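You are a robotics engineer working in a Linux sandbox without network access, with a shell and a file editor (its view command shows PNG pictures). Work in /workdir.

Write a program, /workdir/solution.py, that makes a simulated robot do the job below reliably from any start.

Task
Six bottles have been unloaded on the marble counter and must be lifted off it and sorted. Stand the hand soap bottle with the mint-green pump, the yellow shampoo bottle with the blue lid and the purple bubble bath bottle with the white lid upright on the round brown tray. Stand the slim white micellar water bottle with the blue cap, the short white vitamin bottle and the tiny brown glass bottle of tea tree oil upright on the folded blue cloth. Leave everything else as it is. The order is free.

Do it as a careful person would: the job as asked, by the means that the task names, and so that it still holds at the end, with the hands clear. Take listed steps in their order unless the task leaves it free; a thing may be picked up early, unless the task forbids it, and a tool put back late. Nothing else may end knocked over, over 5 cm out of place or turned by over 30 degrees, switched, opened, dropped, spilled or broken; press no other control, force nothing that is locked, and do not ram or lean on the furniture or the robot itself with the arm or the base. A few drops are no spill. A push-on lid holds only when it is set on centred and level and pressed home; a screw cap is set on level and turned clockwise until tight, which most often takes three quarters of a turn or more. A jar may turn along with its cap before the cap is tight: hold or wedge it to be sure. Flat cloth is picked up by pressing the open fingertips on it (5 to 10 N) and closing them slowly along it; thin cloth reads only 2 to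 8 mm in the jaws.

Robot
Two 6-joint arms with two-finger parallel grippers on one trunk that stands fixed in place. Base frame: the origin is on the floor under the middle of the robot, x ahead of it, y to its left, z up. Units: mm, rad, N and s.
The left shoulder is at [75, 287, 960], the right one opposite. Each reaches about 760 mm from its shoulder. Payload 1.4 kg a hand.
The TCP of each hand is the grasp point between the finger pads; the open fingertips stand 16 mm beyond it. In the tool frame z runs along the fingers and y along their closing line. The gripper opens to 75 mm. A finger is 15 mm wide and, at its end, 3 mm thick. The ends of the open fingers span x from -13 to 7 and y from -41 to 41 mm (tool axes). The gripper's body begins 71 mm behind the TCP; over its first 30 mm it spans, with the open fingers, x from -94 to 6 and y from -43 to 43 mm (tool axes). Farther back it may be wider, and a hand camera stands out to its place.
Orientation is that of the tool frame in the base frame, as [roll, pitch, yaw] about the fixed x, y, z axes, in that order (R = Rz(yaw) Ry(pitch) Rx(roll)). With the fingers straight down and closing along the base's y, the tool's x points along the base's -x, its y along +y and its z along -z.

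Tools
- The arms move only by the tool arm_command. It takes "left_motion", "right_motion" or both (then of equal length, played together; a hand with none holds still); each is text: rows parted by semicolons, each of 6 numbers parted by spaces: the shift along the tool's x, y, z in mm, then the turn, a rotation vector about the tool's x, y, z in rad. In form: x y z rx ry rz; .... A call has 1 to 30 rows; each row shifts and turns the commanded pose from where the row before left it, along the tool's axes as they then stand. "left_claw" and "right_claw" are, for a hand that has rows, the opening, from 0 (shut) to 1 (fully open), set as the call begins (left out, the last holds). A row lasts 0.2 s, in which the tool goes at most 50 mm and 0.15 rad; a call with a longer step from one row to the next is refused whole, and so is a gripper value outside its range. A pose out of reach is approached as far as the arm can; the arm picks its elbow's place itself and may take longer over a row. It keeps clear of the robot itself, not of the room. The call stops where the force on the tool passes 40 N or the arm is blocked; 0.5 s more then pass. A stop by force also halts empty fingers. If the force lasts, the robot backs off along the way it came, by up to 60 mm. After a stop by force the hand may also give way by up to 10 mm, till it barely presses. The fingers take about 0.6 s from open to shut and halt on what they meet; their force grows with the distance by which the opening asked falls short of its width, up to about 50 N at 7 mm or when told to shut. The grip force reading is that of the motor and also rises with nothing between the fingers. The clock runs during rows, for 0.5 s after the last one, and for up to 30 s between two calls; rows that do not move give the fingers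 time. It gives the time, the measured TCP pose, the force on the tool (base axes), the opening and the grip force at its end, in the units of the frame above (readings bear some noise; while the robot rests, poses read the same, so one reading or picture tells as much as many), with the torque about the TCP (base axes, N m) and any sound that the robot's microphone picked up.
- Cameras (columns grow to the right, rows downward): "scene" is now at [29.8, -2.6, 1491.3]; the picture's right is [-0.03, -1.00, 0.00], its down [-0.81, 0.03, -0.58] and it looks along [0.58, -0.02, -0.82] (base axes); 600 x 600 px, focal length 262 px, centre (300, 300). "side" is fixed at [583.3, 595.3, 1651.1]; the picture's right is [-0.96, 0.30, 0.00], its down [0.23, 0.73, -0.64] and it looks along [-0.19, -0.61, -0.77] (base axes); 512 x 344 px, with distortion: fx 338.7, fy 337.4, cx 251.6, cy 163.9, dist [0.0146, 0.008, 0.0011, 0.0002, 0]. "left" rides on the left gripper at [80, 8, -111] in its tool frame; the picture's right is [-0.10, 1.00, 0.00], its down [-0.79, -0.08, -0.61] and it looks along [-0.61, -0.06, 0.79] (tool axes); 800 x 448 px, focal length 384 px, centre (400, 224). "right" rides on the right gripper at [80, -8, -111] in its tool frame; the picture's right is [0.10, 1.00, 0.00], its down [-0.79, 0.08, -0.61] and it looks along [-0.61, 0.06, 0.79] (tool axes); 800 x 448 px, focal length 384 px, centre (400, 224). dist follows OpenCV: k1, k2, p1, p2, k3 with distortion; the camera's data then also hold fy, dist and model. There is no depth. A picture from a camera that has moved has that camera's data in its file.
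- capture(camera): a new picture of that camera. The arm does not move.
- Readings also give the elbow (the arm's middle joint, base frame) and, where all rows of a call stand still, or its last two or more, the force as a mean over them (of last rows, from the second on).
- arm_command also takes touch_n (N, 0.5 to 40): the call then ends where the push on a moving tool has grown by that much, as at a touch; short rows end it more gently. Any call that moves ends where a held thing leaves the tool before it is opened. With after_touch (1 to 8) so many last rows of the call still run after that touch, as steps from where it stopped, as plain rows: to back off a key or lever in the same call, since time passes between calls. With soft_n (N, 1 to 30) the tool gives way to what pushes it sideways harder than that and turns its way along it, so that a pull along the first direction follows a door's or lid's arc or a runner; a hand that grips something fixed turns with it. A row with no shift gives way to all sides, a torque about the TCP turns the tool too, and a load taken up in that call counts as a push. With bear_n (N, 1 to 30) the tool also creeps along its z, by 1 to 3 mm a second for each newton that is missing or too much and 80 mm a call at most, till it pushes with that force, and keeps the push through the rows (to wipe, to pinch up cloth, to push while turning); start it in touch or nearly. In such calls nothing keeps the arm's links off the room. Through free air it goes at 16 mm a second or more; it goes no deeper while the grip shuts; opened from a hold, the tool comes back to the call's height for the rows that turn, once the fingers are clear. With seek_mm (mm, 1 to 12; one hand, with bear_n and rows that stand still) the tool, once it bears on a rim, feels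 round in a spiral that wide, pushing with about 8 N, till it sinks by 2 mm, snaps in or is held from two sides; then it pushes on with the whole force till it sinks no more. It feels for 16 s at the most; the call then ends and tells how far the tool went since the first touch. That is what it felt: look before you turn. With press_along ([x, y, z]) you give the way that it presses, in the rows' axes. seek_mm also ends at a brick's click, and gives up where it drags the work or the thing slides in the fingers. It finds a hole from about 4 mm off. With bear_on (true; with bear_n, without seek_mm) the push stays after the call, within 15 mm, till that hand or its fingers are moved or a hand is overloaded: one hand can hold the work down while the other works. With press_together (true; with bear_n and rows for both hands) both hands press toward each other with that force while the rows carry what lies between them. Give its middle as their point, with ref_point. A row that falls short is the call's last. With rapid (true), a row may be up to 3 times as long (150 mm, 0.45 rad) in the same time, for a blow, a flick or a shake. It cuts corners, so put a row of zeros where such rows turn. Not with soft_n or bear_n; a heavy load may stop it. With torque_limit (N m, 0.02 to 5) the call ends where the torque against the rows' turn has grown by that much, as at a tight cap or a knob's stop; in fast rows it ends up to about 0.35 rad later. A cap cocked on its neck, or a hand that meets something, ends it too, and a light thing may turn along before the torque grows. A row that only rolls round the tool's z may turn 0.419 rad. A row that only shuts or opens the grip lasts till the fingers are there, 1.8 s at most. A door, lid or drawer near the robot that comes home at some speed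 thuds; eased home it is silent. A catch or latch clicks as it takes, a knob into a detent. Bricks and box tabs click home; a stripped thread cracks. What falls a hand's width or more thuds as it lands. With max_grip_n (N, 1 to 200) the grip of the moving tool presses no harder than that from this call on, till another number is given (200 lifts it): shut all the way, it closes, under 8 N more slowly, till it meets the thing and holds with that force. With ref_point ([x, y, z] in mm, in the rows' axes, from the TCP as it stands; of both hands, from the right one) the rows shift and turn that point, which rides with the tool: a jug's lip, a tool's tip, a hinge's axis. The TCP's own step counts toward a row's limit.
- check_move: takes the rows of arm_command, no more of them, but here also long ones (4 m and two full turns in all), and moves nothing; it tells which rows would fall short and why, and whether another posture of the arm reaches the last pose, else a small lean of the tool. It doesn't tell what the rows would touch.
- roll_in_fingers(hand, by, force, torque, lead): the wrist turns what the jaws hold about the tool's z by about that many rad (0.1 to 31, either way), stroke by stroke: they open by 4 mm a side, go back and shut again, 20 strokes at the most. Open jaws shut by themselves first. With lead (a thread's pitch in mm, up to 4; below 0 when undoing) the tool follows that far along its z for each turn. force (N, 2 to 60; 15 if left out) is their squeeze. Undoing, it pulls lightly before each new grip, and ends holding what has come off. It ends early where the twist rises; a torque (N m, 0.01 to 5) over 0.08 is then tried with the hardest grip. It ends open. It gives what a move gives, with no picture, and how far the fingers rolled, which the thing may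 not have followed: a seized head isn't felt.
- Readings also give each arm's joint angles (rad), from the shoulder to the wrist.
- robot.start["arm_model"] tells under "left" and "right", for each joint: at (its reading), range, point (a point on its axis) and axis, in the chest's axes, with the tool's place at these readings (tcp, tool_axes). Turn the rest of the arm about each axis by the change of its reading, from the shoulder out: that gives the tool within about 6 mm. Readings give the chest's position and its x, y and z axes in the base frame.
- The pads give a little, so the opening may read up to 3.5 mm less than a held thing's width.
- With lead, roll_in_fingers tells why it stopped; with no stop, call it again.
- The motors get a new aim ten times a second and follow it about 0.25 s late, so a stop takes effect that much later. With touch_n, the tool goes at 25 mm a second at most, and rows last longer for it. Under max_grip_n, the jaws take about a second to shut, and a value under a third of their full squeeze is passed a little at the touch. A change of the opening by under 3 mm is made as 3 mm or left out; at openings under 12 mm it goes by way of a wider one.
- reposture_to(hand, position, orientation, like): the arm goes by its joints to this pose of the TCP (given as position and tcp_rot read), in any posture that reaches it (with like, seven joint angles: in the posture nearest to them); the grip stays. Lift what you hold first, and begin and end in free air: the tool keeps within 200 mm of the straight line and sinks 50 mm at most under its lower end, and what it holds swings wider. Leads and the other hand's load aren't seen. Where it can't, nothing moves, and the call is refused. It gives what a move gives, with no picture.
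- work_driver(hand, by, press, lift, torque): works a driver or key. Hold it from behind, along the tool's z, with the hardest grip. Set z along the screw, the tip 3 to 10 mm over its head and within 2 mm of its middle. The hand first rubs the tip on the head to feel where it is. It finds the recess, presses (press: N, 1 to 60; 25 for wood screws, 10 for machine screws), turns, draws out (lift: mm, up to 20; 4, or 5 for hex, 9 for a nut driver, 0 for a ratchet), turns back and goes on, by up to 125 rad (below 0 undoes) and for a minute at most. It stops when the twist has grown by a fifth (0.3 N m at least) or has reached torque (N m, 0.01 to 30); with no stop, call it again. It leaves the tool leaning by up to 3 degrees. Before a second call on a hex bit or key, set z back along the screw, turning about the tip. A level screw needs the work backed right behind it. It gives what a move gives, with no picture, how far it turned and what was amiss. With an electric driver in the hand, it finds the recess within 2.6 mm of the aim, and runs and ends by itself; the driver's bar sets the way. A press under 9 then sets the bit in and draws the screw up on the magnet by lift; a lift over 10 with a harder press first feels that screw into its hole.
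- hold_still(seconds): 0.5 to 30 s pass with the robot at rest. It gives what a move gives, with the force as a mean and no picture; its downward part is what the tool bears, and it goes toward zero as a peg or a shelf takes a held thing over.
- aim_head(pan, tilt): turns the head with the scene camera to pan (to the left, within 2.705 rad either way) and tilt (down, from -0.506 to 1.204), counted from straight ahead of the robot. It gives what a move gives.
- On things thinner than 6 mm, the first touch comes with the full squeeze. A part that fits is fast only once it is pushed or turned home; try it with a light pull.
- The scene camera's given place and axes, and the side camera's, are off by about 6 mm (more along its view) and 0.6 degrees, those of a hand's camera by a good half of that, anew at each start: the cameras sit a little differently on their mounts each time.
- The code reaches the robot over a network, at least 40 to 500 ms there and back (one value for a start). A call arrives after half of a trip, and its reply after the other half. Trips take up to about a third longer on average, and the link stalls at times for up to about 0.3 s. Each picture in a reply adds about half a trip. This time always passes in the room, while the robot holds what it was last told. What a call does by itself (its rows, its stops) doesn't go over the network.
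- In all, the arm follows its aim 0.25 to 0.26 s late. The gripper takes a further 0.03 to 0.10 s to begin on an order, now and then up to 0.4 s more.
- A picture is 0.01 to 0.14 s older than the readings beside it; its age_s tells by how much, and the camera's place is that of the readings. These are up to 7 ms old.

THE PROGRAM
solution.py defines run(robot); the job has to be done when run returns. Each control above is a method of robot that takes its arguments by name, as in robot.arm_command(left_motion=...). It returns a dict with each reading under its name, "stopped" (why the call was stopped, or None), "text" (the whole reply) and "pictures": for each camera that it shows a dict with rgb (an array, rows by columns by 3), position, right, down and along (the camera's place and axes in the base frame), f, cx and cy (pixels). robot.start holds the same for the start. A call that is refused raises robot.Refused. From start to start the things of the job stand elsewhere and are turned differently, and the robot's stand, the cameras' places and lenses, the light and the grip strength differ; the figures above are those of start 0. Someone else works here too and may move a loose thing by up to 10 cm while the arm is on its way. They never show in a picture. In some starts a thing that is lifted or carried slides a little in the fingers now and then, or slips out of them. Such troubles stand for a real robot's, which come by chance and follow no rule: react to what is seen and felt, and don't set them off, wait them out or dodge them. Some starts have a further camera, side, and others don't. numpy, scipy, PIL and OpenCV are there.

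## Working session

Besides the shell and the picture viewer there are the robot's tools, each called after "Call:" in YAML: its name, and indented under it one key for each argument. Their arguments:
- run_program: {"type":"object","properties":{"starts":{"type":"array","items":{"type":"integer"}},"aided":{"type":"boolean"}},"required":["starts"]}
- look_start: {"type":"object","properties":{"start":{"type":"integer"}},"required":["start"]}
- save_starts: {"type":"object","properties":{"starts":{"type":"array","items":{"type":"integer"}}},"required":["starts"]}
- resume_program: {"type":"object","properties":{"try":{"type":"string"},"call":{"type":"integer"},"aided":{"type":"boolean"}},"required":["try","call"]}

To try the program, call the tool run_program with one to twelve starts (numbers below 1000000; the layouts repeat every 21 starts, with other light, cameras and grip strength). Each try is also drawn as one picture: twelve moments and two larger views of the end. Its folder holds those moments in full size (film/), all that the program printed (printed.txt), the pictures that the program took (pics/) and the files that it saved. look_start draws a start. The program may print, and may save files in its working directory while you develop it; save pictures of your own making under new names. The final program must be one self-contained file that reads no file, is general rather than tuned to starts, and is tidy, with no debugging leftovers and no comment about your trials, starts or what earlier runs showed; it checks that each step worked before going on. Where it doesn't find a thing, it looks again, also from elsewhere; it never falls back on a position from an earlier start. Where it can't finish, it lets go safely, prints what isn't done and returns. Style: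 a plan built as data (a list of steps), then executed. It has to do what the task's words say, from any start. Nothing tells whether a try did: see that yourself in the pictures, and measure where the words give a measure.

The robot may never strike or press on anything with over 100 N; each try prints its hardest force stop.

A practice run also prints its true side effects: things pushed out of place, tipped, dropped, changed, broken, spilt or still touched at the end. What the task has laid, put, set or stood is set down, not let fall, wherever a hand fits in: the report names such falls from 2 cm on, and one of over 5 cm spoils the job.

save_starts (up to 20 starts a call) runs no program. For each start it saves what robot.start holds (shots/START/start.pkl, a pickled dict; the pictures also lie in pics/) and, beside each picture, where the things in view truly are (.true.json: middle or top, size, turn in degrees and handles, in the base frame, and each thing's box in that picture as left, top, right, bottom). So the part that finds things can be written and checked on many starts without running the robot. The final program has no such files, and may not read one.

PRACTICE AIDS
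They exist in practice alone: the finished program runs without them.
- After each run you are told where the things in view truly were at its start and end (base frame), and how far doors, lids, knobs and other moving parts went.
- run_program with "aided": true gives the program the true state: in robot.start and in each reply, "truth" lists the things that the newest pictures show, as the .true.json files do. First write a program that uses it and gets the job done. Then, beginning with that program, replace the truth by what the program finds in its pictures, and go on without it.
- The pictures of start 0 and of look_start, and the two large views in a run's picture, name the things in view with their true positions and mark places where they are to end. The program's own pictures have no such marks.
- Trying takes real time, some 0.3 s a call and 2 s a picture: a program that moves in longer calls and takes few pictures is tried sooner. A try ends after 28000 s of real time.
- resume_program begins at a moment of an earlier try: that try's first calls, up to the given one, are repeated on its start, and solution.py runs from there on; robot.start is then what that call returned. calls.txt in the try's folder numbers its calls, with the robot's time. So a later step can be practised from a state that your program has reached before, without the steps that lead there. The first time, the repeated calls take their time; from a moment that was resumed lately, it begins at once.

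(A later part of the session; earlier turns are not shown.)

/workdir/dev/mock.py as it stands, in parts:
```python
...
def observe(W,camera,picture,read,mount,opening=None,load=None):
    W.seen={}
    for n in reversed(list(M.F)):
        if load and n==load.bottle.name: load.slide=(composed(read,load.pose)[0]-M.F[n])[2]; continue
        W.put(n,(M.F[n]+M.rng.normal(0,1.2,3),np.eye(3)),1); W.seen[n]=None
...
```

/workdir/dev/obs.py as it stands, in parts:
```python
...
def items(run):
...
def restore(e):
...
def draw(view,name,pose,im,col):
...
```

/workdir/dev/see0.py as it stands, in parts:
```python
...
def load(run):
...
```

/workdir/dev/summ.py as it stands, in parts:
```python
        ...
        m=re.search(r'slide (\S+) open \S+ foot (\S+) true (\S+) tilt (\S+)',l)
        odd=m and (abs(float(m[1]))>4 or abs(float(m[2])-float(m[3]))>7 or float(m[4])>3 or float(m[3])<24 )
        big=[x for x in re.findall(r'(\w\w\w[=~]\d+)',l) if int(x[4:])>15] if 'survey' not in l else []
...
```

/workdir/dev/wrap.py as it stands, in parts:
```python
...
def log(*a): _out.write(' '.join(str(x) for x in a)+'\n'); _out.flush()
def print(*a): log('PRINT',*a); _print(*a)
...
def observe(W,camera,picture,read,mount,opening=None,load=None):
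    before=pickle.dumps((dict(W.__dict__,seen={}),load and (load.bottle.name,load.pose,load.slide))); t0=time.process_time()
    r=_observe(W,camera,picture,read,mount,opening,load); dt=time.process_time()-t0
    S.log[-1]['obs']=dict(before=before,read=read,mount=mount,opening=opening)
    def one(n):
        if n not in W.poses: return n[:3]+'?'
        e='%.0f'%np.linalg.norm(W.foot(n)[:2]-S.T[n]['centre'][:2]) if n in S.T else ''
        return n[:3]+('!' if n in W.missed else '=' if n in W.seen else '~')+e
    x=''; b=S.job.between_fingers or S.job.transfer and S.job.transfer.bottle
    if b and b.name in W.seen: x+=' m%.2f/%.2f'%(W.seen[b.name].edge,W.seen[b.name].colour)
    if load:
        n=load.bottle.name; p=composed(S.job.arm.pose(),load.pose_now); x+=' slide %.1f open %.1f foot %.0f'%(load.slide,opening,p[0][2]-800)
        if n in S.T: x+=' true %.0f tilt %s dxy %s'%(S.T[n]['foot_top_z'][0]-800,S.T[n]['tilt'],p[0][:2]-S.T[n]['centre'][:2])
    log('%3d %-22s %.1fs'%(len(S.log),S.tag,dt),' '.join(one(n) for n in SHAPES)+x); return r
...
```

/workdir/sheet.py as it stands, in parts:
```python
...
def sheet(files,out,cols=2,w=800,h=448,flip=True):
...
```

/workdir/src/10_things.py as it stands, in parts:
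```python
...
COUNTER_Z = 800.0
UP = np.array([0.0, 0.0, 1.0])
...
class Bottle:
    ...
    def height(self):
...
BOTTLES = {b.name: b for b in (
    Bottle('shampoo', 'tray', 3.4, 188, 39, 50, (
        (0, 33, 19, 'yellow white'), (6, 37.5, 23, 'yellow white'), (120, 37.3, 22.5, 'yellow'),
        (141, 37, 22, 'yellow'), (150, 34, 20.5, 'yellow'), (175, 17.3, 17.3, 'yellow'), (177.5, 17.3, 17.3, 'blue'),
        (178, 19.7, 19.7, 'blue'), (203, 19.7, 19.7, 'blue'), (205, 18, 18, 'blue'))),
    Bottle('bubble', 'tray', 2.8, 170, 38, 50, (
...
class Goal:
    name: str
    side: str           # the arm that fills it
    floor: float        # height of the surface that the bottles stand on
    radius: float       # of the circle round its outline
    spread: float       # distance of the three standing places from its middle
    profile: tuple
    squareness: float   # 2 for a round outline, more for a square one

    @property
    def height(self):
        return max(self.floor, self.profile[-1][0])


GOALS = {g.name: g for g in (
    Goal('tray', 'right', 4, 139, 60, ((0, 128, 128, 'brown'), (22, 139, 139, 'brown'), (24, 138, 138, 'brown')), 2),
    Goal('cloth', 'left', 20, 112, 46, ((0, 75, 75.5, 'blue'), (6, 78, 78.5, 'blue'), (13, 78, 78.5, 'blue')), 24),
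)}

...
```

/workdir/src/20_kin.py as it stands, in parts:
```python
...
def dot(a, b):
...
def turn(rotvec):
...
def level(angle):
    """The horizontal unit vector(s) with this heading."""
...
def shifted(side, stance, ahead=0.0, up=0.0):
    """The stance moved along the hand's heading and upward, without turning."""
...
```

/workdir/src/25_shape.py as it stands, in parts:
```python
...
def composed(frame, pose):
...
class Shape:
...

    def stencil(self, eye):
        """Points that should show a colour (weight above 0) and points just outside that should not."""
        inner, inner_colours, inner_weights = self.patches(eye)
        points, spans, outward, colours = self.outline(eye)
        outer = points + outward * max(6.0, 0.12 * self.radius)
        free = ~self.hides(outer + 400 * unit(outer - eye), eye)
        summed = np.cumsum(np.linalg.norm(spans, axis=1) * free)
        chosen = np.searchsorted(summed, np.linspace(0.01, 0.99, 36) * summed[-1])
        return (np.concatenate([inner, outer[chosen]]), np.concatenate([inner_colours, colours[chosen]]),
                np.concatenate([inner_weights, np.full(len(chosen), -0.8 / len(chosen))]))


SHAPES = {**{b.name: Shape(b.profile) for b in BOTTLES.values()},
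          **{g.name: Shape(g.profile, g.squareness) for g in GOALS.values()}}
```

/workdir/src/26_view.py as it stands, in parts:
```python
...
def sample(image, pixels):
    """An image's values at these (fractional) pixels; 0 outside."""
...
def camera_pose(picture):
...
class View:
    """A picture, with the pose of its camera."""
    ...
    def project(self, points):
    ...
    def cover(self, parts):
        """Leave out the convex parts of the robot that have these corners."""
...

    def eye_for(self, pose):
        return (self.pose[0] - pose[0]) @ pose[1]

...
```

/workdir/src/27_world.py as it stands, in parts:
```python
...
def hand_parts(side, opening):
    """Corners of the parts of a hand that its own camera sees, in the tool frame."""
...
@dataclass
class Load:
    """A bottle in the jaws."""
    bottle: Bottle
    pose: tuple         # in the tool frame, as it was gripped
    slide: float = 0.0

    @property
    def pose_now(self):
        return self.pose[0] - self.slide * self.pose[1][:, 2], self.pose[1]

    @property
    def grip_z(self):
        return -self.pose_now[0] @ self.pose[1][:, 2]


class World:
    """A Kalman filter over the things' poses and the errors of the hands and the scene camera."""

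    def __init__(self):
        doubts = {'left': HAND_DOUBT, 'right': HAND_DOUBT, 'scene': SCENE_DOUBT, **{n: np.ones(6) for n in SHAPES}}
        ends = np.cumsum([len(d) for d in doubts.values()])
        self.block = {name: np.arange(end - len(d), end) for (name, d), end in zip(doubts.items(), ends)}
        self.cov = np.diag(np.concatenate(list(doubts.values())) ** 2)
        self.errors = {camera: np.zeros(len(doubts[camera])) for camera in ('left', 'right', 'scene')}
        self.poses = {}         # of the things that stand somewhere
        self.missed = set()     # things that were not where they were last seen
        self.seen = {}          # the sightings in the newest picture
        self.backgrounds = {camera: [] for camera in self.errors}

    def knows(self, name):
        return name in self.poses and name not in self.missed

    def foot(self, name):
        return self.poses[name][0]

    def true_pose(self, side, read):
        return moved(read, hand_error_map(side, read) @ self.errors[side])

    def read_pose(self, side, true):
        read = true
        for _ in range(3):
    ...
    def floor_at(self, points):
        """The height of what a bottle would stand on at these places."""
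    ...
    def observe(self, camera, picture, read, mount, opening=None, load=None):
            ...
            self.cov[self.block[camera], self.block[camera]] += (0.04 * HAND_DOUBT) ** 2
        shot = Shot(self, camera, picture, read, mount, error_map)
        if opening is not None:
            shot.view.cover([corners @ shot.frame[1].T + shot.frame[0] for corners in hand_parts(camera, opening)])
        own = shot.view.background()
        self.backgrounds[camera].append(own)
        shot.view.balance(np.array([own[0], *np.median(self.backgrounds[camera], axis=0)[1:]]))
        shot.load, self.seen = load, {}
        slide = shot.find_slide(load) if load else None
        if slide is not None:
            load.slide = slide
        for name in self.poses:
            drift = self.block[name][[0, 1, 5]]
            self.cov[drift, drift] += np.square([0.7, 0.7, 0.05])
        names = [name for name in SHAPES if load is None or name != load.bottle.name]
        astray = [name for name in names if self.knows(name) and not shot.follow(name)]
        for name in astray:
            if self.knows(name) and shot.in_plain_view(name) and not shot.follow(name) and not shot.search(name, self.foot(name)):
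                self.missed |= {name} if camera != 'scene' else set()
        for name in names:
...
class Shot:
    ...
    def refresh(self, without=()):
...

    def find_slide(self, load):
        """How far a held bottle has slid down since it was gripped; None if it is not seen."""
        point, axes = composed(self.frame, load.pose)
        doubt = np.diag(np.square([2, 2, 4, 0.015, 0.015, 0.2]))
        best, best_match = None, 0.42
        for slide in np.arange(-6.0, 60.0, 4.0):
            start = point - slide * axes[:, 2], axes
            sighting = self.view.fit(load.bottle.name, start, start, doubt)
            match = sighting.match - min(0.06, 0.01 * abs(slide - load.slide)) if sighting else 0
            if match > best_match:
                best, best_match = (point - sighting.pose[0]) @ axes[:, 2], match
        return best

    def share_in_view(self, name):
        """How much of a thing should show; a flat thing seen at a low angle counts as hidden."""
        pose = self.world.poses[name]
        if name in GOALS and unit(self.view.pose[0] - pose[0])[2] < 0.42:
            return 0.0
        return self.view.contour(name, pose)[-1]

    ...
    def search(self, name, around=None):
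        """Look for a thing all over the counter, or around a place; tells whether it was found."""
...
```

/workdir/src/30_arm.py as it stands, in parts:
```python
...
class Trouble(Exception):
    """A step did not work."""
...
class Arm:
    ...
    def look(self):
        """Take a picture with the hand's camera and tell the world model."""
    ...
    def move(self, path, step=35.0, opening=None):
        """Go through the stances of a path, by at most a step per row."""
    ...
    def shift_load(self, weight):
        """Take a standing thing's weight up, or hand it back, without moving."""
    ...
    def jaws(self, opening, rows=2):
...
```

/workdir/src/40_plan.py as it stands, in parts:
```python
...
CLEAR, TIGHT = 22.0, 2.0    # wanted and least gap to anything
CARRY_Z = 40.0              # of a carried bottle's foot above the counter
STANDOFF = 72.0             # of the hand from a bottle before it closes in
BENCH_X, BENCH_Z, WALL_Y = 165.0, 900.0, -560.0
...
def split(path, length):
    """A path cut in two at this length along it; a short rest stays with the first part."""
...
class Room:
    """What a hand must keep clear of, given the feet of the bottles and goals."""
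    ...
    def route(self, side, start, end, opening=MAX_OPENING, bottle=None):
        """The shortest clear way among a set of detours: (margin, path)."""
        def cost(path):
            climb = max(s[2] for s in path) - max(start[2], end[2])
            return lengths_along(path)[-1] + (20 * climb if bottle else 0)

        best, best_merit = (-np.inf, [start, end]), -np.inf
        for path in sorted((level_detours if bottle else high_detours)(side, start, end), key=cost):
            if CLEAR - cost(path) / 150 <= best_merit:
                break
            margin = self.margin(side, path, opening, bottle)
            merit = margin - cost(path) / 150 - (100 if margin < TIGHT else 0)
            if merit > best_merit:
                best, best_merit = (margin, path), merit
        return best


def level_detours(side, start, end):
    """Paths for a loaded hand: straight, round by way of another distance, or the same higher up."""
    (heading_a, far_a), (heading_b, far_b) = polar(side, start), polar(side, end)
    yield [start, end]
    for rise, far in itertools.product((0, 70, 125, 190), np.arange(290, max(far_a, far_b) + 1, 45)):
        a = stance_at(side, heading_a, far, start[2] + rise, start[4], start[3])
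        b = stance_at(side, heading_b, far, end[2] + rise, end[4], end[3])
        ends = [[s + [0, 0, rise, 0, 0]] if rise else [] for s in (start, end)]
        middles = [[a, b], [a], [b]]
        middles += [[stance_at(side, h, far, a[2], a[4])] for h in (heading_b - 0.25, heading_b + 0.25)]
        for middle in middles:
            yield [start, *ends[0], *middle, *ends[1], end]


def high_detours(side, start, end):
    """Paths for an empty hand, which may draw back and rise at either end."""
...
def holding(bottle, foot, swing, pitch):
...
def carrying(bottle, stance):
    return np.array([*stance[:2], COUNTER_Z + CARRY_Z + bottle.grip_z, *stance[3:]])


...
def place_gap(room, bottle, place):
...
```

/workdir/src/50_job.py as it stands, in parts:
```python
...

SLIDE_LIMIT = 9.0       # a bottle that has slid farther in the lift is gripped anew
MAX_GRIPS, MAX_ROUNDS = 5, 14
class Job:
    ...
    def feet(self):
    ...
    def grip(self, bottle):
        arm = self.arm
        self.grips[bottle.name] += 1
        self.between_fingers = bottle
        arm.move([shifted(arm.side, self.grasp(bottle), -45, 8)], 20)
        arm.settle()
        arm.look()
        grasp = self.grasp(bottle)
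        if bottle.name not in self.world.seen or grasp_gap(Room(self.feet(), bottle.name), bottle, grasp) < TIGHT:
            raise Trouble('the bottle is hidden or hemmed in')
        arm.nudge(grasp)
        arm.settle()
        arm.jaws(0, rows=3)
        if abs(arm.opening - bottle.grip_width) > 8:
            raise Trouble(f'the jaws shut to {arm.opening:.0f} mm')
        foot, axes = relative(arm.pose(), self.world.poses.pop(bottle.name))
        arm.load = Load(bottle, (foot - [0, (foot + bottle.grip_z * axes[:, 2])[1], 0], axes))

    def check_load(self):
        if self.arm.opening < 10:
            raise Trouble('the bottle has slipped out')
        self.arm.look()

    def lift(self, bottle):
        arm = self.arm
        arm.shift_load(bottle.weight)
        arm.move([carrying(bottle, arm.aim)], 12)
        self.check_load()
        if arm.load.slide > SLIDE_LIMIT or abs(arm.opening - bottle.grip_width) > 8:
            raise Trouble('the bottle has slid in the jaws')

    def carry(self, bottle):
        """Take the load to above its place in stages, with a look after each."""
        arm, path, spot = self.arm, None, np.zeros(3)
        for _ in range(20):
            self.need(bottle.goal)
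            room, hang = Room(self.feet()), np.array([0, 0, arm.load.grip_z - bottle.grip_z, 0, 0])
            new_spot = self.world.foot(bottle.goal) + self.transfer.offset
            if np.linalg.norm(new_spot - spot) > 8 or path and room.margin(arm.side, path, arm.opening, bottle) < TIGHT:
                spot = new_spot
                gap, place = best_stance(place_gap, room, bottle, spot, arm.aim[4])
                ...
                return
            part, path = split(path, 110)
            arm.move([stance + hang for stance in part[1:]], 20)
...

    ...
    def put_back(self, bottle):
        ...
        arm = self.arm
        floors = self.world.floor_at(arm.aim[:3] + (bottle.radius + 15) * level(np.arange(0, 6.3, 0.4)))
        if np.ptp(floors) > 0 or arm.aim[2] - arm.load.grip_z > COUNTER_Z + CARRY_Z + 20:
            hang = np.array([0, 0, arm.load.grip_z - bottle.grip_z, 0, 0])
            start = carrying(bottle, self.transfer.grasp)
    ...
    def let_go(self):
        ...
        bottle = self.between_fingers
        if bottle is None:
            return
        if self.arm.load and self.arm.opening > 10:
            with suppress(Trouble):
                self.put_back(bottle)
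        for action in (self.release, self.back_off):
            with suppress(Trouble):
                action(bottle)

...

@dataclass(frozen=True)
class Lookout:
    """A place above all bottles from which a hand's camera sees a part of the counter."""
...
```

View /workdir/v/a.png

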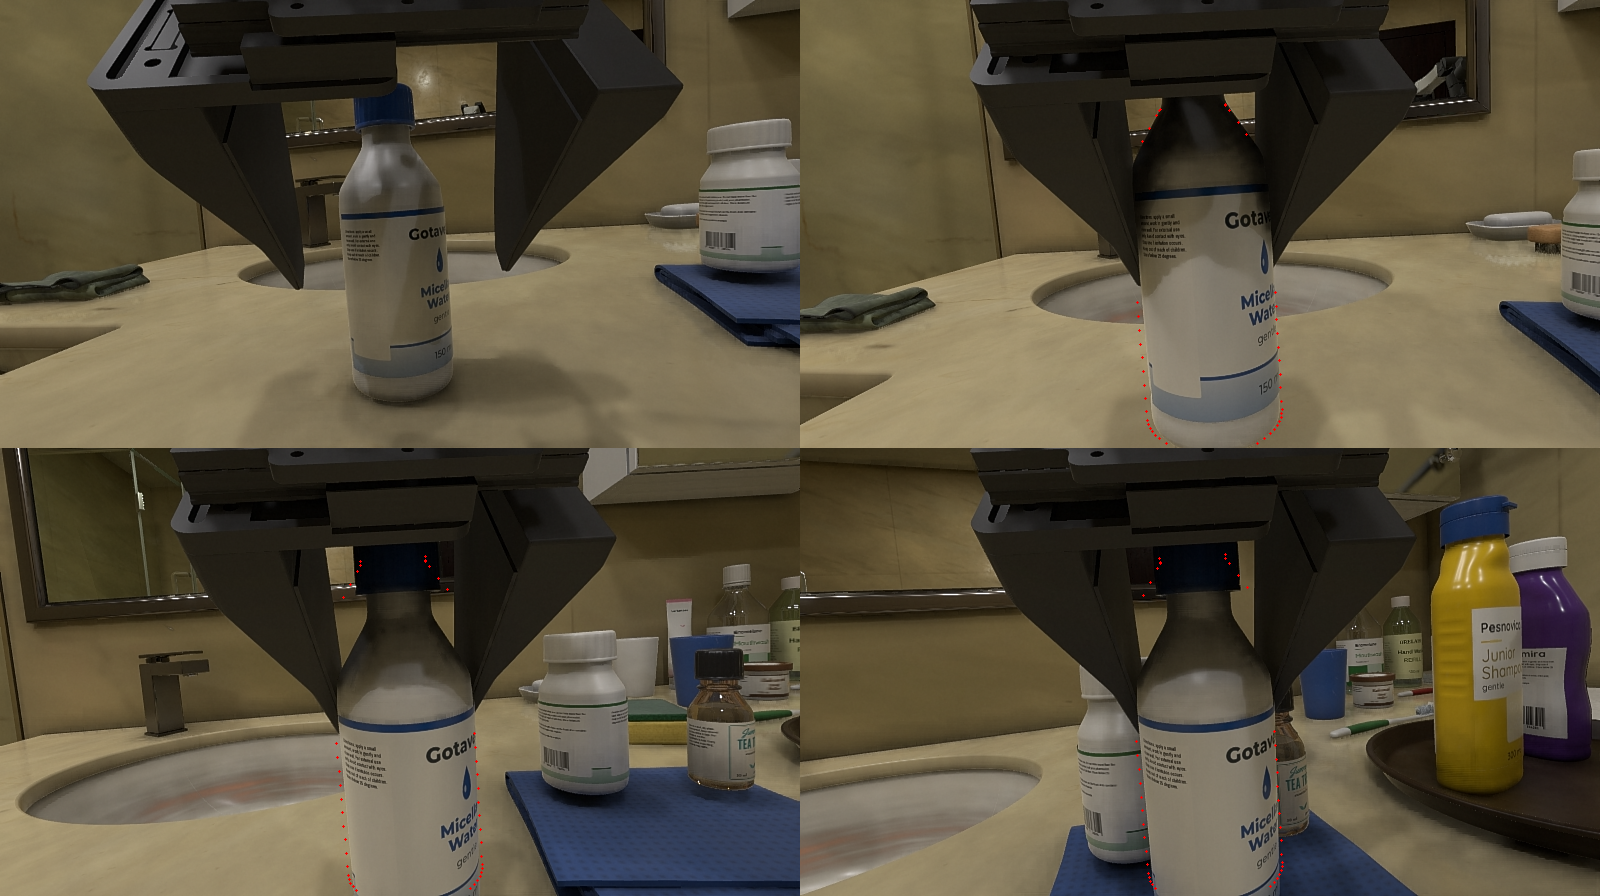

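```bash
cd /workdir && grep -h "lift (" runs/010_start9/out.txt runs/010_start17/out.txt | cut -c1-26 | tr '\n' ' '; cat > dev/h2.py <<'E'
exec(open('/workdir/dev/obs.py').read())
ims=[]
for run in sys.argv[1:]:
  for e in items(run):
    if e['tag'].startswith('lift') and e['obs']['opening']<74:
        W,pic,l=restore(e); o=e['obs']; load=l and Load(BOTTLES[l[0]],l[1],l[2])
        if not load: continue
        shot=W.observe(e['cam'],pic,o['read'],o['mount'],o['opening'],load); im=cv2.imread(e['file']); shot.refresh()
        draw(shot.view,l[0],composed(shot.frame,load.pose_now),im,(0,0,255))
        ims.append(im[::-1,::-1][:,200:600].copy())
sheet(ims,'/workdir/v/a.png',4,400,448)
E
export OMP_NUM_THREADS=1; python3 dev/h2.py 010_start9 010_start17
```

```text
PRINT lift (shampoo) faile  33 lift (shampoo)          50 lift (shampoo)          89 lift (bubble)          130 lift (soap)            169 lift (vitamin)         205 lift (oil)             241 lift (micellar)         33 lift (shampoo)          73 lift (bubble)          110 lift (soap)            149 lift (vitamin)         185 lift (oil)             224 lift (micellar)        
```

View /workdir/v/a.png

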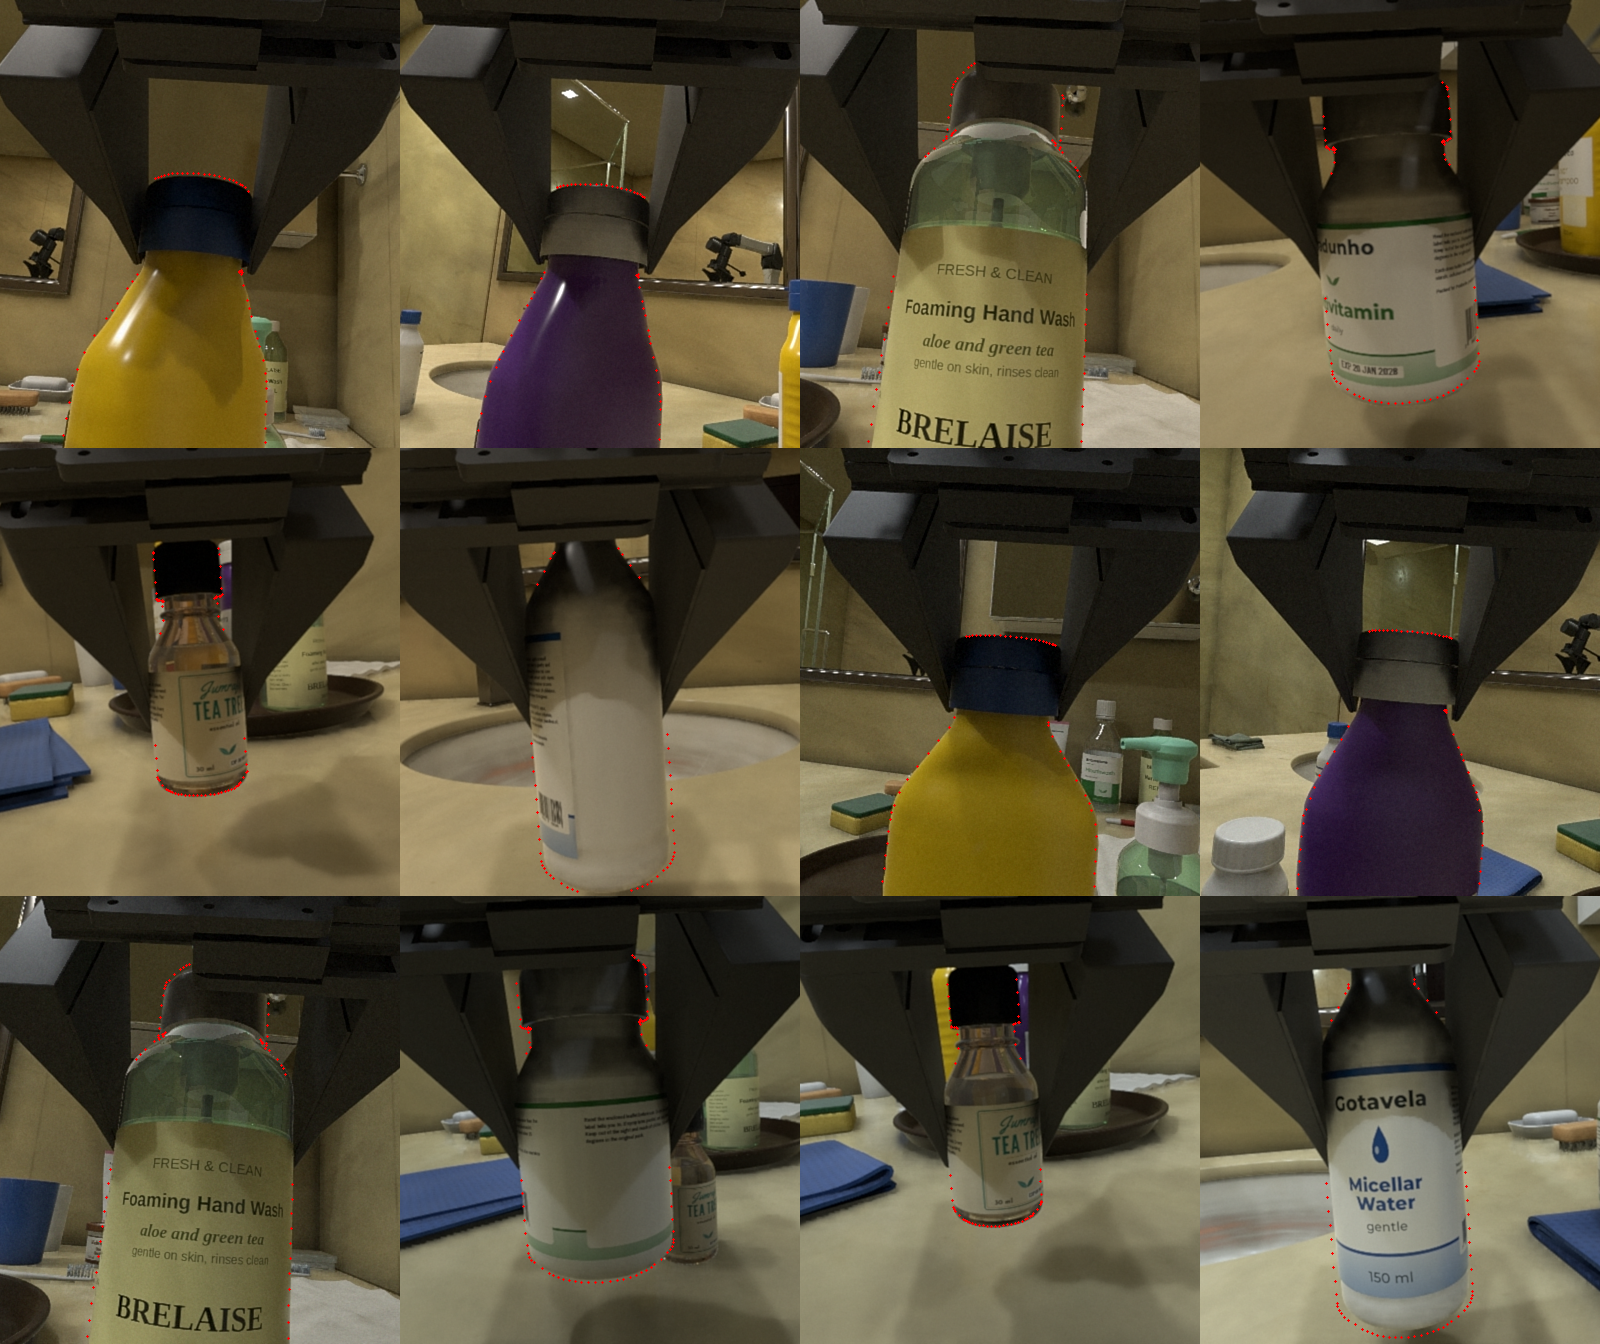

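```bash
cd /workdir && cat > dev/top.py <<'E'
exec(open('/workdir/dev/obs.py').read())
ims=[]
for s in sys.argv[1:]:
    st=pickle.load(open('/workdir/shots/%s/start.pkl'%s,'rb')); pic=st['pictures']['scene']; v=View(pic,camera_pose(pic))
    xs=np.arange(1000,150,-1.5); ys=np.arange(900,-700,-1.5); P=np.array([[(x,y,800) for y in ys] for x in xs])
    im=sample(np.asarray(pic['rgb'],np.float32),v.project(P))[...,::-1].clip(0,255).astype(np.uint8).copy()
    for x in range(200,1000,100): r=int((1000-x)/1.5); cv2.line(im,(0,r),(30,r),(0,0,255),1); cv2.line(im,(500,r),(520,r),(0,0,255),1); cv2.putText(im,str(x),(32,r+4),0,.5,(0,0,255))
    for y in range(-600,900,200): c=int((900-y)/1.5); cv2.line(im,(c,0),(c,20),(0,0,255),1); cv2.putText(im,str(y),(c-10,34),0,.5,(0,0,255))
    ims.append(im)
cv2.imwrite('/workdir/v/a.png',np.vstack(ims))
E
python3 dev/top.py 3 14
```

```text
(no output)
```

View /workdir/v/a.png

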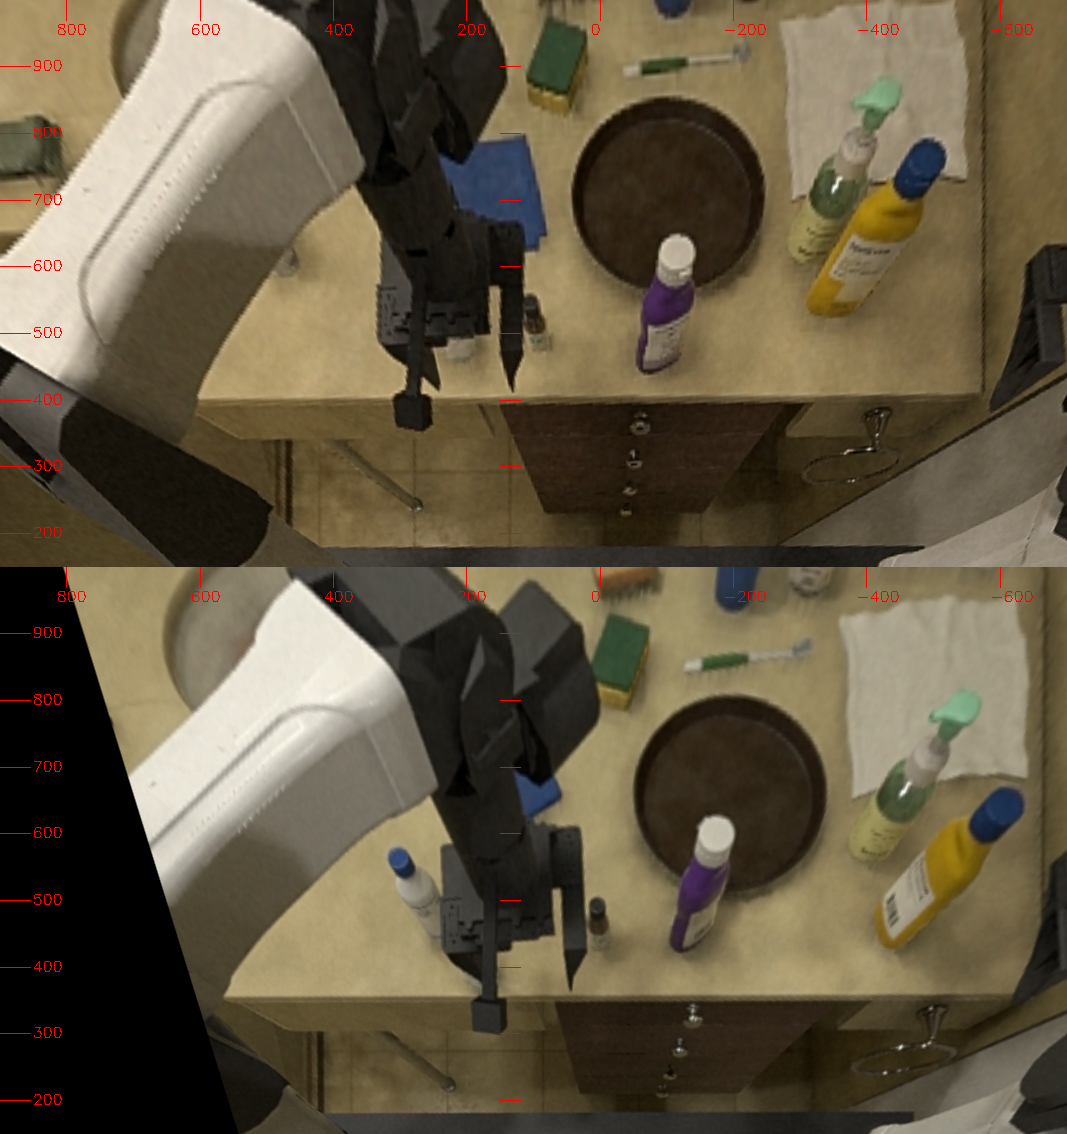

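```bash
cd /workdir && cp -r src src_v1 && python3 - <<'E'
p='src/27_world.py'; s=open(p).read()
a=s.index('@dataclass\nclass Load'); b=s.index('class World:')
s=s[:a]+'''class Load:
    """A bottle in the jaws. The marks on it in a first picture tell later how it has slid and tipped."""

    def __init__(self, bottle, pose):
        self.bottle, self.gripped = bottle, pose    # in the tool frame
        self.slide = self.tip = 0.0
        self.marks = self.looks = None
        self.likeness = 1.0

    def pose_for(self, slide, tip):
        foot, axes = self.gripped
        return composed((np.zeros(3), turn([0, tip, 0])), (foot - slide * axes[:, 2], axes))

    @property
    def pose(self):
        return self.pose_for(self.slide, self.tip)

    @property
    def grip_z(self):
        return -self.pose[0] @ self.pose[1][:, 2]

    def watch(self, view, tool):
        """Take in a picture of the hand's camera, made with the tool at this pose."""
        steps = view.level_steps()
        if self.marks is None:
            point, axes = composed(tool, self.gripped)
            skin = SHAPES[self.bottle.name].skin(view.eye_for((point, axes)))
            looks = sample(steps, view.project(skin @ axes.T + point))
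            strongest = np.argsort(-dot(looks, looks))[:500]
            self.marks, self.looks = skin[strongest], looks[strongest] / np.linalg.norm(looks[strongest])
            return
        slides, found = np.arange(-5, 60, 0.5), []
        for tip in np.radians(np.arange(-16, 16.1, 1)):
            point, axes = composed(tool, self.pose_for(0, tip))
            looks = sample(steps, view.project(self.marks @ axes.T + point - slides[:, None, None] * axes[:, 2]))
            scores = (looks * self.looks).sum((1, 2)) / np.sqrt((looks ** 2).sum((1, 2)) + 1)
            found.append((scores.max() - 0.4 * abs(tip), slides[scores.argmax()], tip))
        self.likeness, slide, tip = max(found)
        if self.likeness > 0.3:
            self.slide, self.tip = slide, tip


'''+s[b:]
s=s.replace('''        slide = shot.find_slide(load) if load else None
        if slide is not None:
            load.slide = slide
''','''        if load is not None:
            load.watch(shot.view, shot.frame)
''')
a=s.index('    def find_slide'); b=s.index('    def share_in_view')
s=s[:a]+s[b:]
s=s.replace('load.pose_now','load.pose')
open(p,'w').write(s)

p='src/26_view.py'; s=open(p).read()
s=s.replace('''    def eye_for(self, pose):''','''    def level_steps(self):
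        """How the colour changes down the picture, which shows labels and seams but hardly any shading."""
        logs = np.log(cv2.GaussianBlur(self.image, (0, 0), 3.0, sigmaY=1.5) + 10)
        steps = np.gradient(logs, axis=0)
        steps -= cv2.GaussianBlur(steps, (0, 0), 1.0, sigmaY=8.0)
        return steps / (np.linalg.norm(steps, axis=-1, keepdims=True) + 0.04) * self.free[..., None]

    def eye_for(self, pose):''')
open(p,'w').write(s)

p='src/25_shape.py'; s=open(p).read()
s=s.replace('''    def stencil(self, eye):''','''    def skin(self, eye):
        """A close net of points on the side that faces the eye."""
        heights = np.arange(2, self.height - 2, 0.7)
        halves = np.stack([np.interp(heights, self.rings[:, 0], self.rings[:, i]) for i in (1, 2, 0)], -1)
        middle = np.arctan2(eye[1] * self.rings[1, 2], eye[0] * self.rings[1, 1])
        return (halves[:, None] * (level(middle + np.linspace(-0.95, 0.95, 19)) + UP)).reshape(-1, 3)

    def stencil(self, eye):''')
open(p,'w').write(s)

p='src/50_job.py'; s=open(p).read()
s=s.replace('load.pose_now','load.pose')
s=s.replace('''axes[:, 2])[1], 0], axes))
''','''axes[:, 2])[1], 0], axes))
        arm.look()
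''')
open(p,'w').write(s)
E
cat > dev/h3.py <<'E'
exec(open('/workdir/dev/obs.py').read())
for run in sys.argv[1:]:
  load=None; line=''
  for e in items(run):
    W,pic,l=restore(e); o=e['obs']
    if not l:
        if load: print(run[4:],line)
        load=None; continue
    if load is None: load=Load(BOTTLES[l[0]],l[1]); line=l[0][:3]+' '
    frame=W.true_pose(e['cam'],o['read']); v=View(pic,composed(frame,o['mount'])); v.cover([c@frame[1].T+frame[0] for c in hand_parts(e['cam'],o['opening'])])
    t0=time.time(); load.watch(v,frame); dt=time.time()-t0
    T=e['T'].get(l[0]); p=composed(frame,load.gripped)[0]
    line+=' | s%.1f t%.0f l%.2f'%(load.slide,np.degrees(load.tip),load.likeness)+(' (%.0f %d)'%(p[2]-T['foot_top_z'][0],T['tilt']) if T else '')
print(dt)
E
export OMP_NUM_THREADS=1; python3 dev/h3.py 010_start19 010_start9 010_start17 010_start0 010_start18 010_start20
```

```text
start19 sha  | s0.0 t0 l1.00 (1 0) | s0.0 t0 l0.98 (2 0) | s0.0 t0 l0.95 (3 0) | s0.0 t0 l0.92 (4 0)
start19 bub  | s0.0 t0 l1.00 (2 1) | s0.0 t0 l0.91 (-0 1) | s0.0 t0 l0.89 (1 1) | s0.0 t0 l0.87 (2 1)
start19 soa  | s0.0 t0 l1.00 (2 1) | s0.0 t0 l0.67 (-1 1) | s0.0 t0 l0.65 (-0 1)
start19 vit  | s0.0 t0 l1.00 (1 1) | s0.0 t0 l0.97 (1 0) | s0.0 t0 l0.96 (2 0)
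start19 oil  | s0.0 t0 l1.00 (1 1) | s0.0 t0 l0.90 (1 0) | s0.0 t0 l0.85 (1 1)
start19 mic  | s0.0 t0 l1.00 (1 1) | s24.5 t-2 l0.56 (24 6) | s24.5 t-3 l0.55 (25 5) | s24.5 t-2 l0.58 (25 6)
start9 sha  | s0.0 t0 l1.00 (3 1) | s0.0 t0 l0.85 (2 0) | s2.5 t2 l0.82 (5 1) | s2.0 t0 l0.79 (7 2)
start9 bub  | s0.0 t0 l1.00 (2 1) | s0.0 t0 l0.81 (-2 0) | s-1.0 t-3 l0.72 (0 1) | s-0.5 t-1 l0.78 (1 1)
start9 soa  | s0.0 t0 l1.00 (3 1) | s0.0 t0 l0.70 (-1 1) | s0.0 t0 l0.68 (-2 1)
start9 vit  | s0.0 t0 l1.00 (2 1) | s0.0 t0 l0.98 (2 0) | s0.0 t0 l0.97 (3 0)
start9 oil  | s0.0 t0 l1.00 (2 1) | s0.0 t0 l0.92 (0 0) | s0.0 t0 l0.91 (1 1)
start9 mic  | s0.0 t0 l1.00 (2 2) | s0.0 t0 l0.73 (0 1) | s0.0 t0 l0.72 (-1 0) | s0.0 t0 l0.73 (-0 0)
start17 sha  | s0.0 t0 l1.00 (2 1) | s0.0 t0 l0.87 (0 1) | s0.0 t0 l0.87 (1 0) | s0.0 t0 l0.87 (1 1)
start17 bub  | s0.0 t0 l1.00 (2 1) | s0.0 t0 l0.91 (-2 1) | s0.0 t0 l0.89 (-1 1) | s0.0 t0 l0.87 (-1 0)
start17 soa  | s0.0 t0 l1.00 (1 1) | s0.0 t0 l0.75 (-3 1) | s0.0 t0 l0.68 (-2 1)
start17 vit  | s0.0 t0 l1.00 (1 0) | s-1.0 t-3 l0.74 (1 0) | s0.0 t0 l0.67 (3 0)
start17 oil  | s0.0 t0 l1.00 (1 1) | s0.0 t0 l0.85 (0 0) | s0.0 t0 l0.92 (1 0)
start17 mic  | s0.0 t0 l1.00 (3 1) | s0.0 t0 l0.92 (0 0) | s0.0 t0 l0.94 (-1 1)
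start0 bub  | s0.0 t0 l1.00 (1 0) | s0.0 t0 l0.91 (1 0) | s0.0 t0 l0.90 (3 0)
start0 sha  | s0.0 t0 l1.00 (2 1) | s0.0 t0 l0.87 (0 1) | s0.0 t0 l0.86 (-0 1) | s0.5 t1 l0.75 (1 1)
start0 soa  | s0.0 t0 l1.00 (2 1) | s0.0 t0 l0.72 (-1 1) | s0.0 t0 l0.73 (-2 1)
start0 vit  | s0.0 t0 l1.00 (2 1) | s0.0 t0 l0.91 (1 0) | s0.0 t0 l0.86 (2 0)
start0 oil  | s0.0 t0 l1.00 (2 1) | s0.0 t0 l0.84 (-0 0) | s0.0 t0 l0.91 (0 0)
start0 mic  | s0.0 t0 l1.00 (1 1) | s0.0 t0 l0.89 (1 0) | s0.0 t0 l0.86 (1 0) | s0.0 t0 l0.85 (0 0)
start18 bub  | s0.0 t0 l1.00 (1 1) | s0.0 t0 l0.87 (1 1) | s0.0 t0 l0.87 (2 1) | s0.0 t0 l0.87 (3 1)
start18 sha  | s0.0 t0 l1.00 (1 1) | s0.0 t0 l0.78 (-1 0) | s0.0 t0 l0.69 (-1 0) | s0.0 t0 l0.69 (-1 0) | s0.0 t0 l0.72 (0 1)
start18 soa  | s0.0 t0 l1.00 (2 1) | s0.0 t0 l0.71 (-2 1) | s0.0 t0 l0.71 (-4 1)
start18 vit  | s0.0 t0 l1.00 (2 1) | s0.0 t0 l0.90 (1 1) | s0.0 t0 l0.92 (3 1)
start18 oil  | s0.0 t0 l1.00 (1 1) | s0.0 t0 l0.93 (-0 0) | s0.0 t0 l0.92 (-1 1) | s0.0 t0 l0.93 (-0 0)
start18 mic  | s0.0 t0 l1.00 (1 1) | s0.0 t0 l0.87 (1 0)
start20 sha  | s0.0 t0 l1.00 (1 1) | s0.0 t0 l0.89 (-1 1) | s0.0 t0 l0.88 (0 1) | s0.0 t0 l0.87 (3 1)
start20 bub  | s0.0 t0 l1.00 (1 1) | s0.0 t0 l0.92 (-2 0) | s0.0 t0 l0.91 (-0 0) | s0.0 t0 l0.79 (3 1)
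start20 soa  | s0.0 t0 l1.00 (1 2) | s0.0 t0 l0.81 (-3 0) | s0.0 t0 l0.73 (-2 1)
start20 vit  | s0.0 t0 l1.00 (2 1) | s0.0 t0 l0.76 (1 0) | s0.0 t0 l0.81 (1 0) | s0.0 t0 l0.84 (2 0)
start20 oil  | s0.0 t0 l1.00 (1 1) | s0.0 t-1 l0.94 (1 0) | s0.0 t-1 l0.93 (2 1)
start20 mic  | s0.0 t0 l1.00 (2 1) | s0.0 t0 l0.86 (0 0) | s0.0 t0 l0.87 (0 0)
0.12597322463989258
```

```bash
cd /workdir && python3 - <<'E'
p='src/10_things.py'; s=open(p).read()
s=s.replace('''    radius: float       # of the circle round its outline
''','''    carry_z: float      # height of a bottle's foot on the way to it
    radius: float       # of the circle round its outline
''')
s=s.replace('''    Goal('tray', 'right', 4, 139, 60, ((0, 128, 128, 'brown'), (22, 139, 139, 'brown'), (24, 138, 138, 'brown')), 2),
    Goal('cloth', 'left', 20, 112, 46, ((0, 75, 75.5, 'blue'), (6, 78, 78.5, 'blue'), (13, 78, 78.5, 'blue')), 24),
''','''    Goal('tray', 'right', 4, 42, 139, 60,
         ((0, 128, 128, 'brown'), (22, 139, 139, 'brown'), (24, 138, 138, 'brown')), 2),
    Goal('cloth', 'left', 20, 47, 112, 46,
         ((0, 75, 75.5, 'blue'), (6, 78, 78.5, 'blue'), (13, 78, 78.5, 'blue')), 24),
''')
open(p,'w').write(s)

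p='src/40_plan.py'; s=open(p).read()
s=s.replace('''CARRY_Z = 40.0              # of a carried bottle's foot above the counter
''','')
s=s.replace("COUNTER_Z + CARRY_Z + bottle.grip_z","COUNTER_Z + GOALS[bottle.goal].carry_z + bottle.grip_z")
s=s.replace('''        best, best_merit = (-np.inf, [start, end]), -np.inf
        for path in sorted((level_detours if bottle else high_detours)(side, start, end), key=cost):
''','''        if bottle is None:
            paths = high_detours(side, start, end)
        else:
            front = min(start[0], end[0], *self.tall[:, 0]) - 5     # a load stays above the counter
            paths = [path for path in level_detours(side, start, end) if min(s[0] for s in path) > front]
        best, best_merit = (-np.inf, [start, end]), -np.inf
        for path in sorted(paths, key=cost):
''')
s=s.replace("np.arange(290, max(far_a, far_b) + 1, 45)","np.arange(320, max(far_a, far_b) + 1, 30)")
open(p,'w').write(s)

p='src/50_job.py'; s=open(p).read()
a=s.index('    def check_load'); b=s.index('    def carry(')
s=s[:a]+'''    def check_load(self, bottle):
        """Look at the load. If it has slid, give it up for a new grip, or else make up for it in height."""
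        arm, before = self.arm, self.arm.load.grip_z
        if arm.opening < 10:
            raise Trouble('the bottle has slipped out')
        arm.look()
        slid = arm.load.slide > SLIDE_LIMIT or abs(arm.opening - bottle.grip_width) > 8
        if slid and self.ground_below(bottle) == COUNTER_Z:
            raise Trouble('the bottle has slid in the jaws')
        if arm.load.grip_z > before + 2:
            arm.move([shifted(arm.side, arm.aim, up=arm.load.grip_z - before)], 12)

    def ground_below(self, bottle):
        """The height at which the load could be stood where it is; None if it is uneven or cramped there."""
        aim = self.arm.aim
        floors = self.world.floor_at(aim[:3] + (bottle.radius + 15) * level(np.arange(0, 6.3, 0.4)))
        place = holding(bottle, [*aim[:2], floors[0]], *aim[3:])
        return floors[0] if np.ptp(floors) == 0 and place_gap(Room(self.feet()), bottle, place) >= TIGHT else None

    def lift(self, bottle):
        self.arm.shift_load(bottle.weight)
        self.arm.move([carrying(bottle, self.arm.aim)], 12)
        self.check_load(bottle)

'''+s[b:]
s=s.replace("part, path = split(path, 110)","part, path = split(path, 80)")
s=s.replace("            self.check_load()\n","            self.check_load(bottle)\n")
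s=s.replace('''        floors = self.world.floor_at(arm.aim[:3] + (bottle.radius + 15) * level(np.arange(0, 6.3, 0.4)))
        if np.ptp(floors) > 0 or arm.aim[2] - arm.load.grip_z > COUNTER_Z + CARRY_Z + 20:
''','''        if self.ground_below(bottle) is None:
''')
s=s.replace("SLIDE_LIMIT = 9.0       # a bottle that has slid farther in the lift is gripped anew","SLIDE_LIMIT = 9.0       # a bottle that has slid farther in the jaws is gripped anew")
open(p,'w').write(s)

p='dev/wrap.py'; s=open(p).read()
s=s.replace("(load.bottle.name,load.pose,load.slide)","(load.bottle.name,load.gripped,load.slide)").replace("load.pose_now","load.pose")
s=s.replace("x+=' slide %.1f open %.1f foot %.0f'%(load.slide,opening,p[0][2]-800)","x+=' tip %.0f like %.2f slide %.1f open %.1f foot %.0f'%(np.degrees(load.tip),load.likeness,load.slide,opening,p[0][2]-800)")
open(p,'w').write(s)
p='dev/mock.py'; s=open(p).read()
s=s.replace("composed(read,load.pose)","composed(read,load.gripped)")
open(p,'w').write(s)
p='dev/summ.py'; s=open(p).read()
s=s.replace("or float(m[3])<24 )","or float(m[3])<24 and 'grip' not in l or float(re.search(r'like (\\S+)',l)[1])<.5)")
open(p,'w').write(s)
E
export OMP_NUM_THREADS=1 OPENBLAS_NUM_THREADS=1; cat t_plan.py | head -40; (timeout 500 python3 dev/mock.py n $(seq 0 10) > /tmp/a.txt &  timeout 500 python3 dev/mock.py n $(seq 11 20) > /tmp/b.txt; wait); cat /tmp/a.txt /tmp/b.txt
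```

```text
import json,glob,time,sys
for f in sorted(glob.glob('/workdir/src/[0-4]*.py')): exec(compile(open(f).read(),f,'exec'))
TN={'soap':'hand soap bottle','shampoo':'junior shampoo bottle','bubble':'bubble bath bottle','micellar':'micellar water bottle','vitamin':'pill bottle','oil':'oil dropper bottle','tray':'round tray','cloth':'folded cleaning cloth'}
def layout(s):
    th={}
    for f in glob.glob(f'shots/{s}/pics/*.true.json'):
        for t in json.load(open(f))['things']: th[t['name']]=t
    return {n:np.array([*th[v].get('centre',th[v].get('top'))[:2],800.]) for n,v in TN.items()}
def check(F,label):
    t0=time.time(); order=plan_order(BOTTLES.values(),F); t1=time.time()-t0; out=[]; aim=dict(PARK)
    for b in order:
        tr=plan_transfer(b,F); side=b.side; room=Room(F,b.name); ov=overlook(side,F[b.name])
        m0,p0=Room(F).route(side,aim[side],ov); m1,p1=Room(F).route(side,ov,facing(b,tr.grasp))
        gp,place=best_stance(place_gap,room,b,F[b.goal]+tr.offset,tr.grasp[4]); m2,p2=room.route(side,carrying(b,tr.grasp),carrying(b,place),b.grip_width,b)
        out.append('%s p%.0f s%.0f/%.0f g%.0f/%.0f m%.0f/%.0f/%.0f n%d%d%d%s'%(b.name[:3],*np.degrees([tr.grasp[4],tr.grasp[3],place[3]]),grasp_gap(room,b,tr.grasp).clip(0,22),gp,m0,m1,m2,len(p0),len(p1),len(p2),' HIGH' if max(s[2] for s in p2)>p2[0][2]+1 else ''))
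        F[b.name]=F[b.goal]+tr.offset; aim[side]=leaving(b,place)
    print(label,'%.1f %.1f'%(t1,time.time()-t0-t1),'' if len(order)==6 else 'SHORT',' | '.join(out),flush=True)
if __name__=='__main__':
    for s in range(21): check(layout(s),s)
0 180 75 least 15 5s [62, 58, 60, 45, 45, 46] OK
1 180 75 least 16 4s [56, 61, 61, 45, 46, 46] OK
2 178 75 least 21 4s [61, 59, 61, 46, 48, 47] OK
3 189 78 least 18 3s [58, 57, 60, 46, 46, 46] OK
4 179 75 least 7 7s [57, 58, 58, 46, 45, 44] OK
5 178 75 least 12 3s [58, 59, 61, 45, 46, 44] OK
6 178 75 least 18 4s [59, 58, 60, 46, 43, 46] OK
7 182 77 least 20 3s [60, 58, 60, 45, 46, 46] OK
8 184 80 least 16 6s [59, 62, 60, 45, 48, 47] OK
9 184 77 least 14 3s [59, 60, 56, 47, 44, 44] OK
10 186 77 least 12 3s [61, 56, 57, 44, 44, 45] OK
11 178 75 least 15 4s [59, 59, 60, 46, 45, 45] OK
12 182 77 least 18 3s [61, 58, 59, 42, 47, 46] OK
13 178 75 least 12 3s [60, 61, 61, 48, 47, 47] OK
14 179 77 least 20 6s [58, 59, 61, 44, 45, 45] OK
15 185 78 least 14 4s [58, 61, 62, 47, 45, 44] OK
16 186 77 least 19 4s [61, 61, 57, 45, 43, 48] OK
17 178 75 least 17 3s [59, 59, 58, 42, 48, 49] OK
18 179 75 least 14 5s [58, 61, 58, 45, 45, 45] OK
19 180 76 least 21 3s [58, 62, 57, 46, 48, 49] OK
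20 179 75 least 13 3s [60, 60, 58, 44, 46, 44] OK
```

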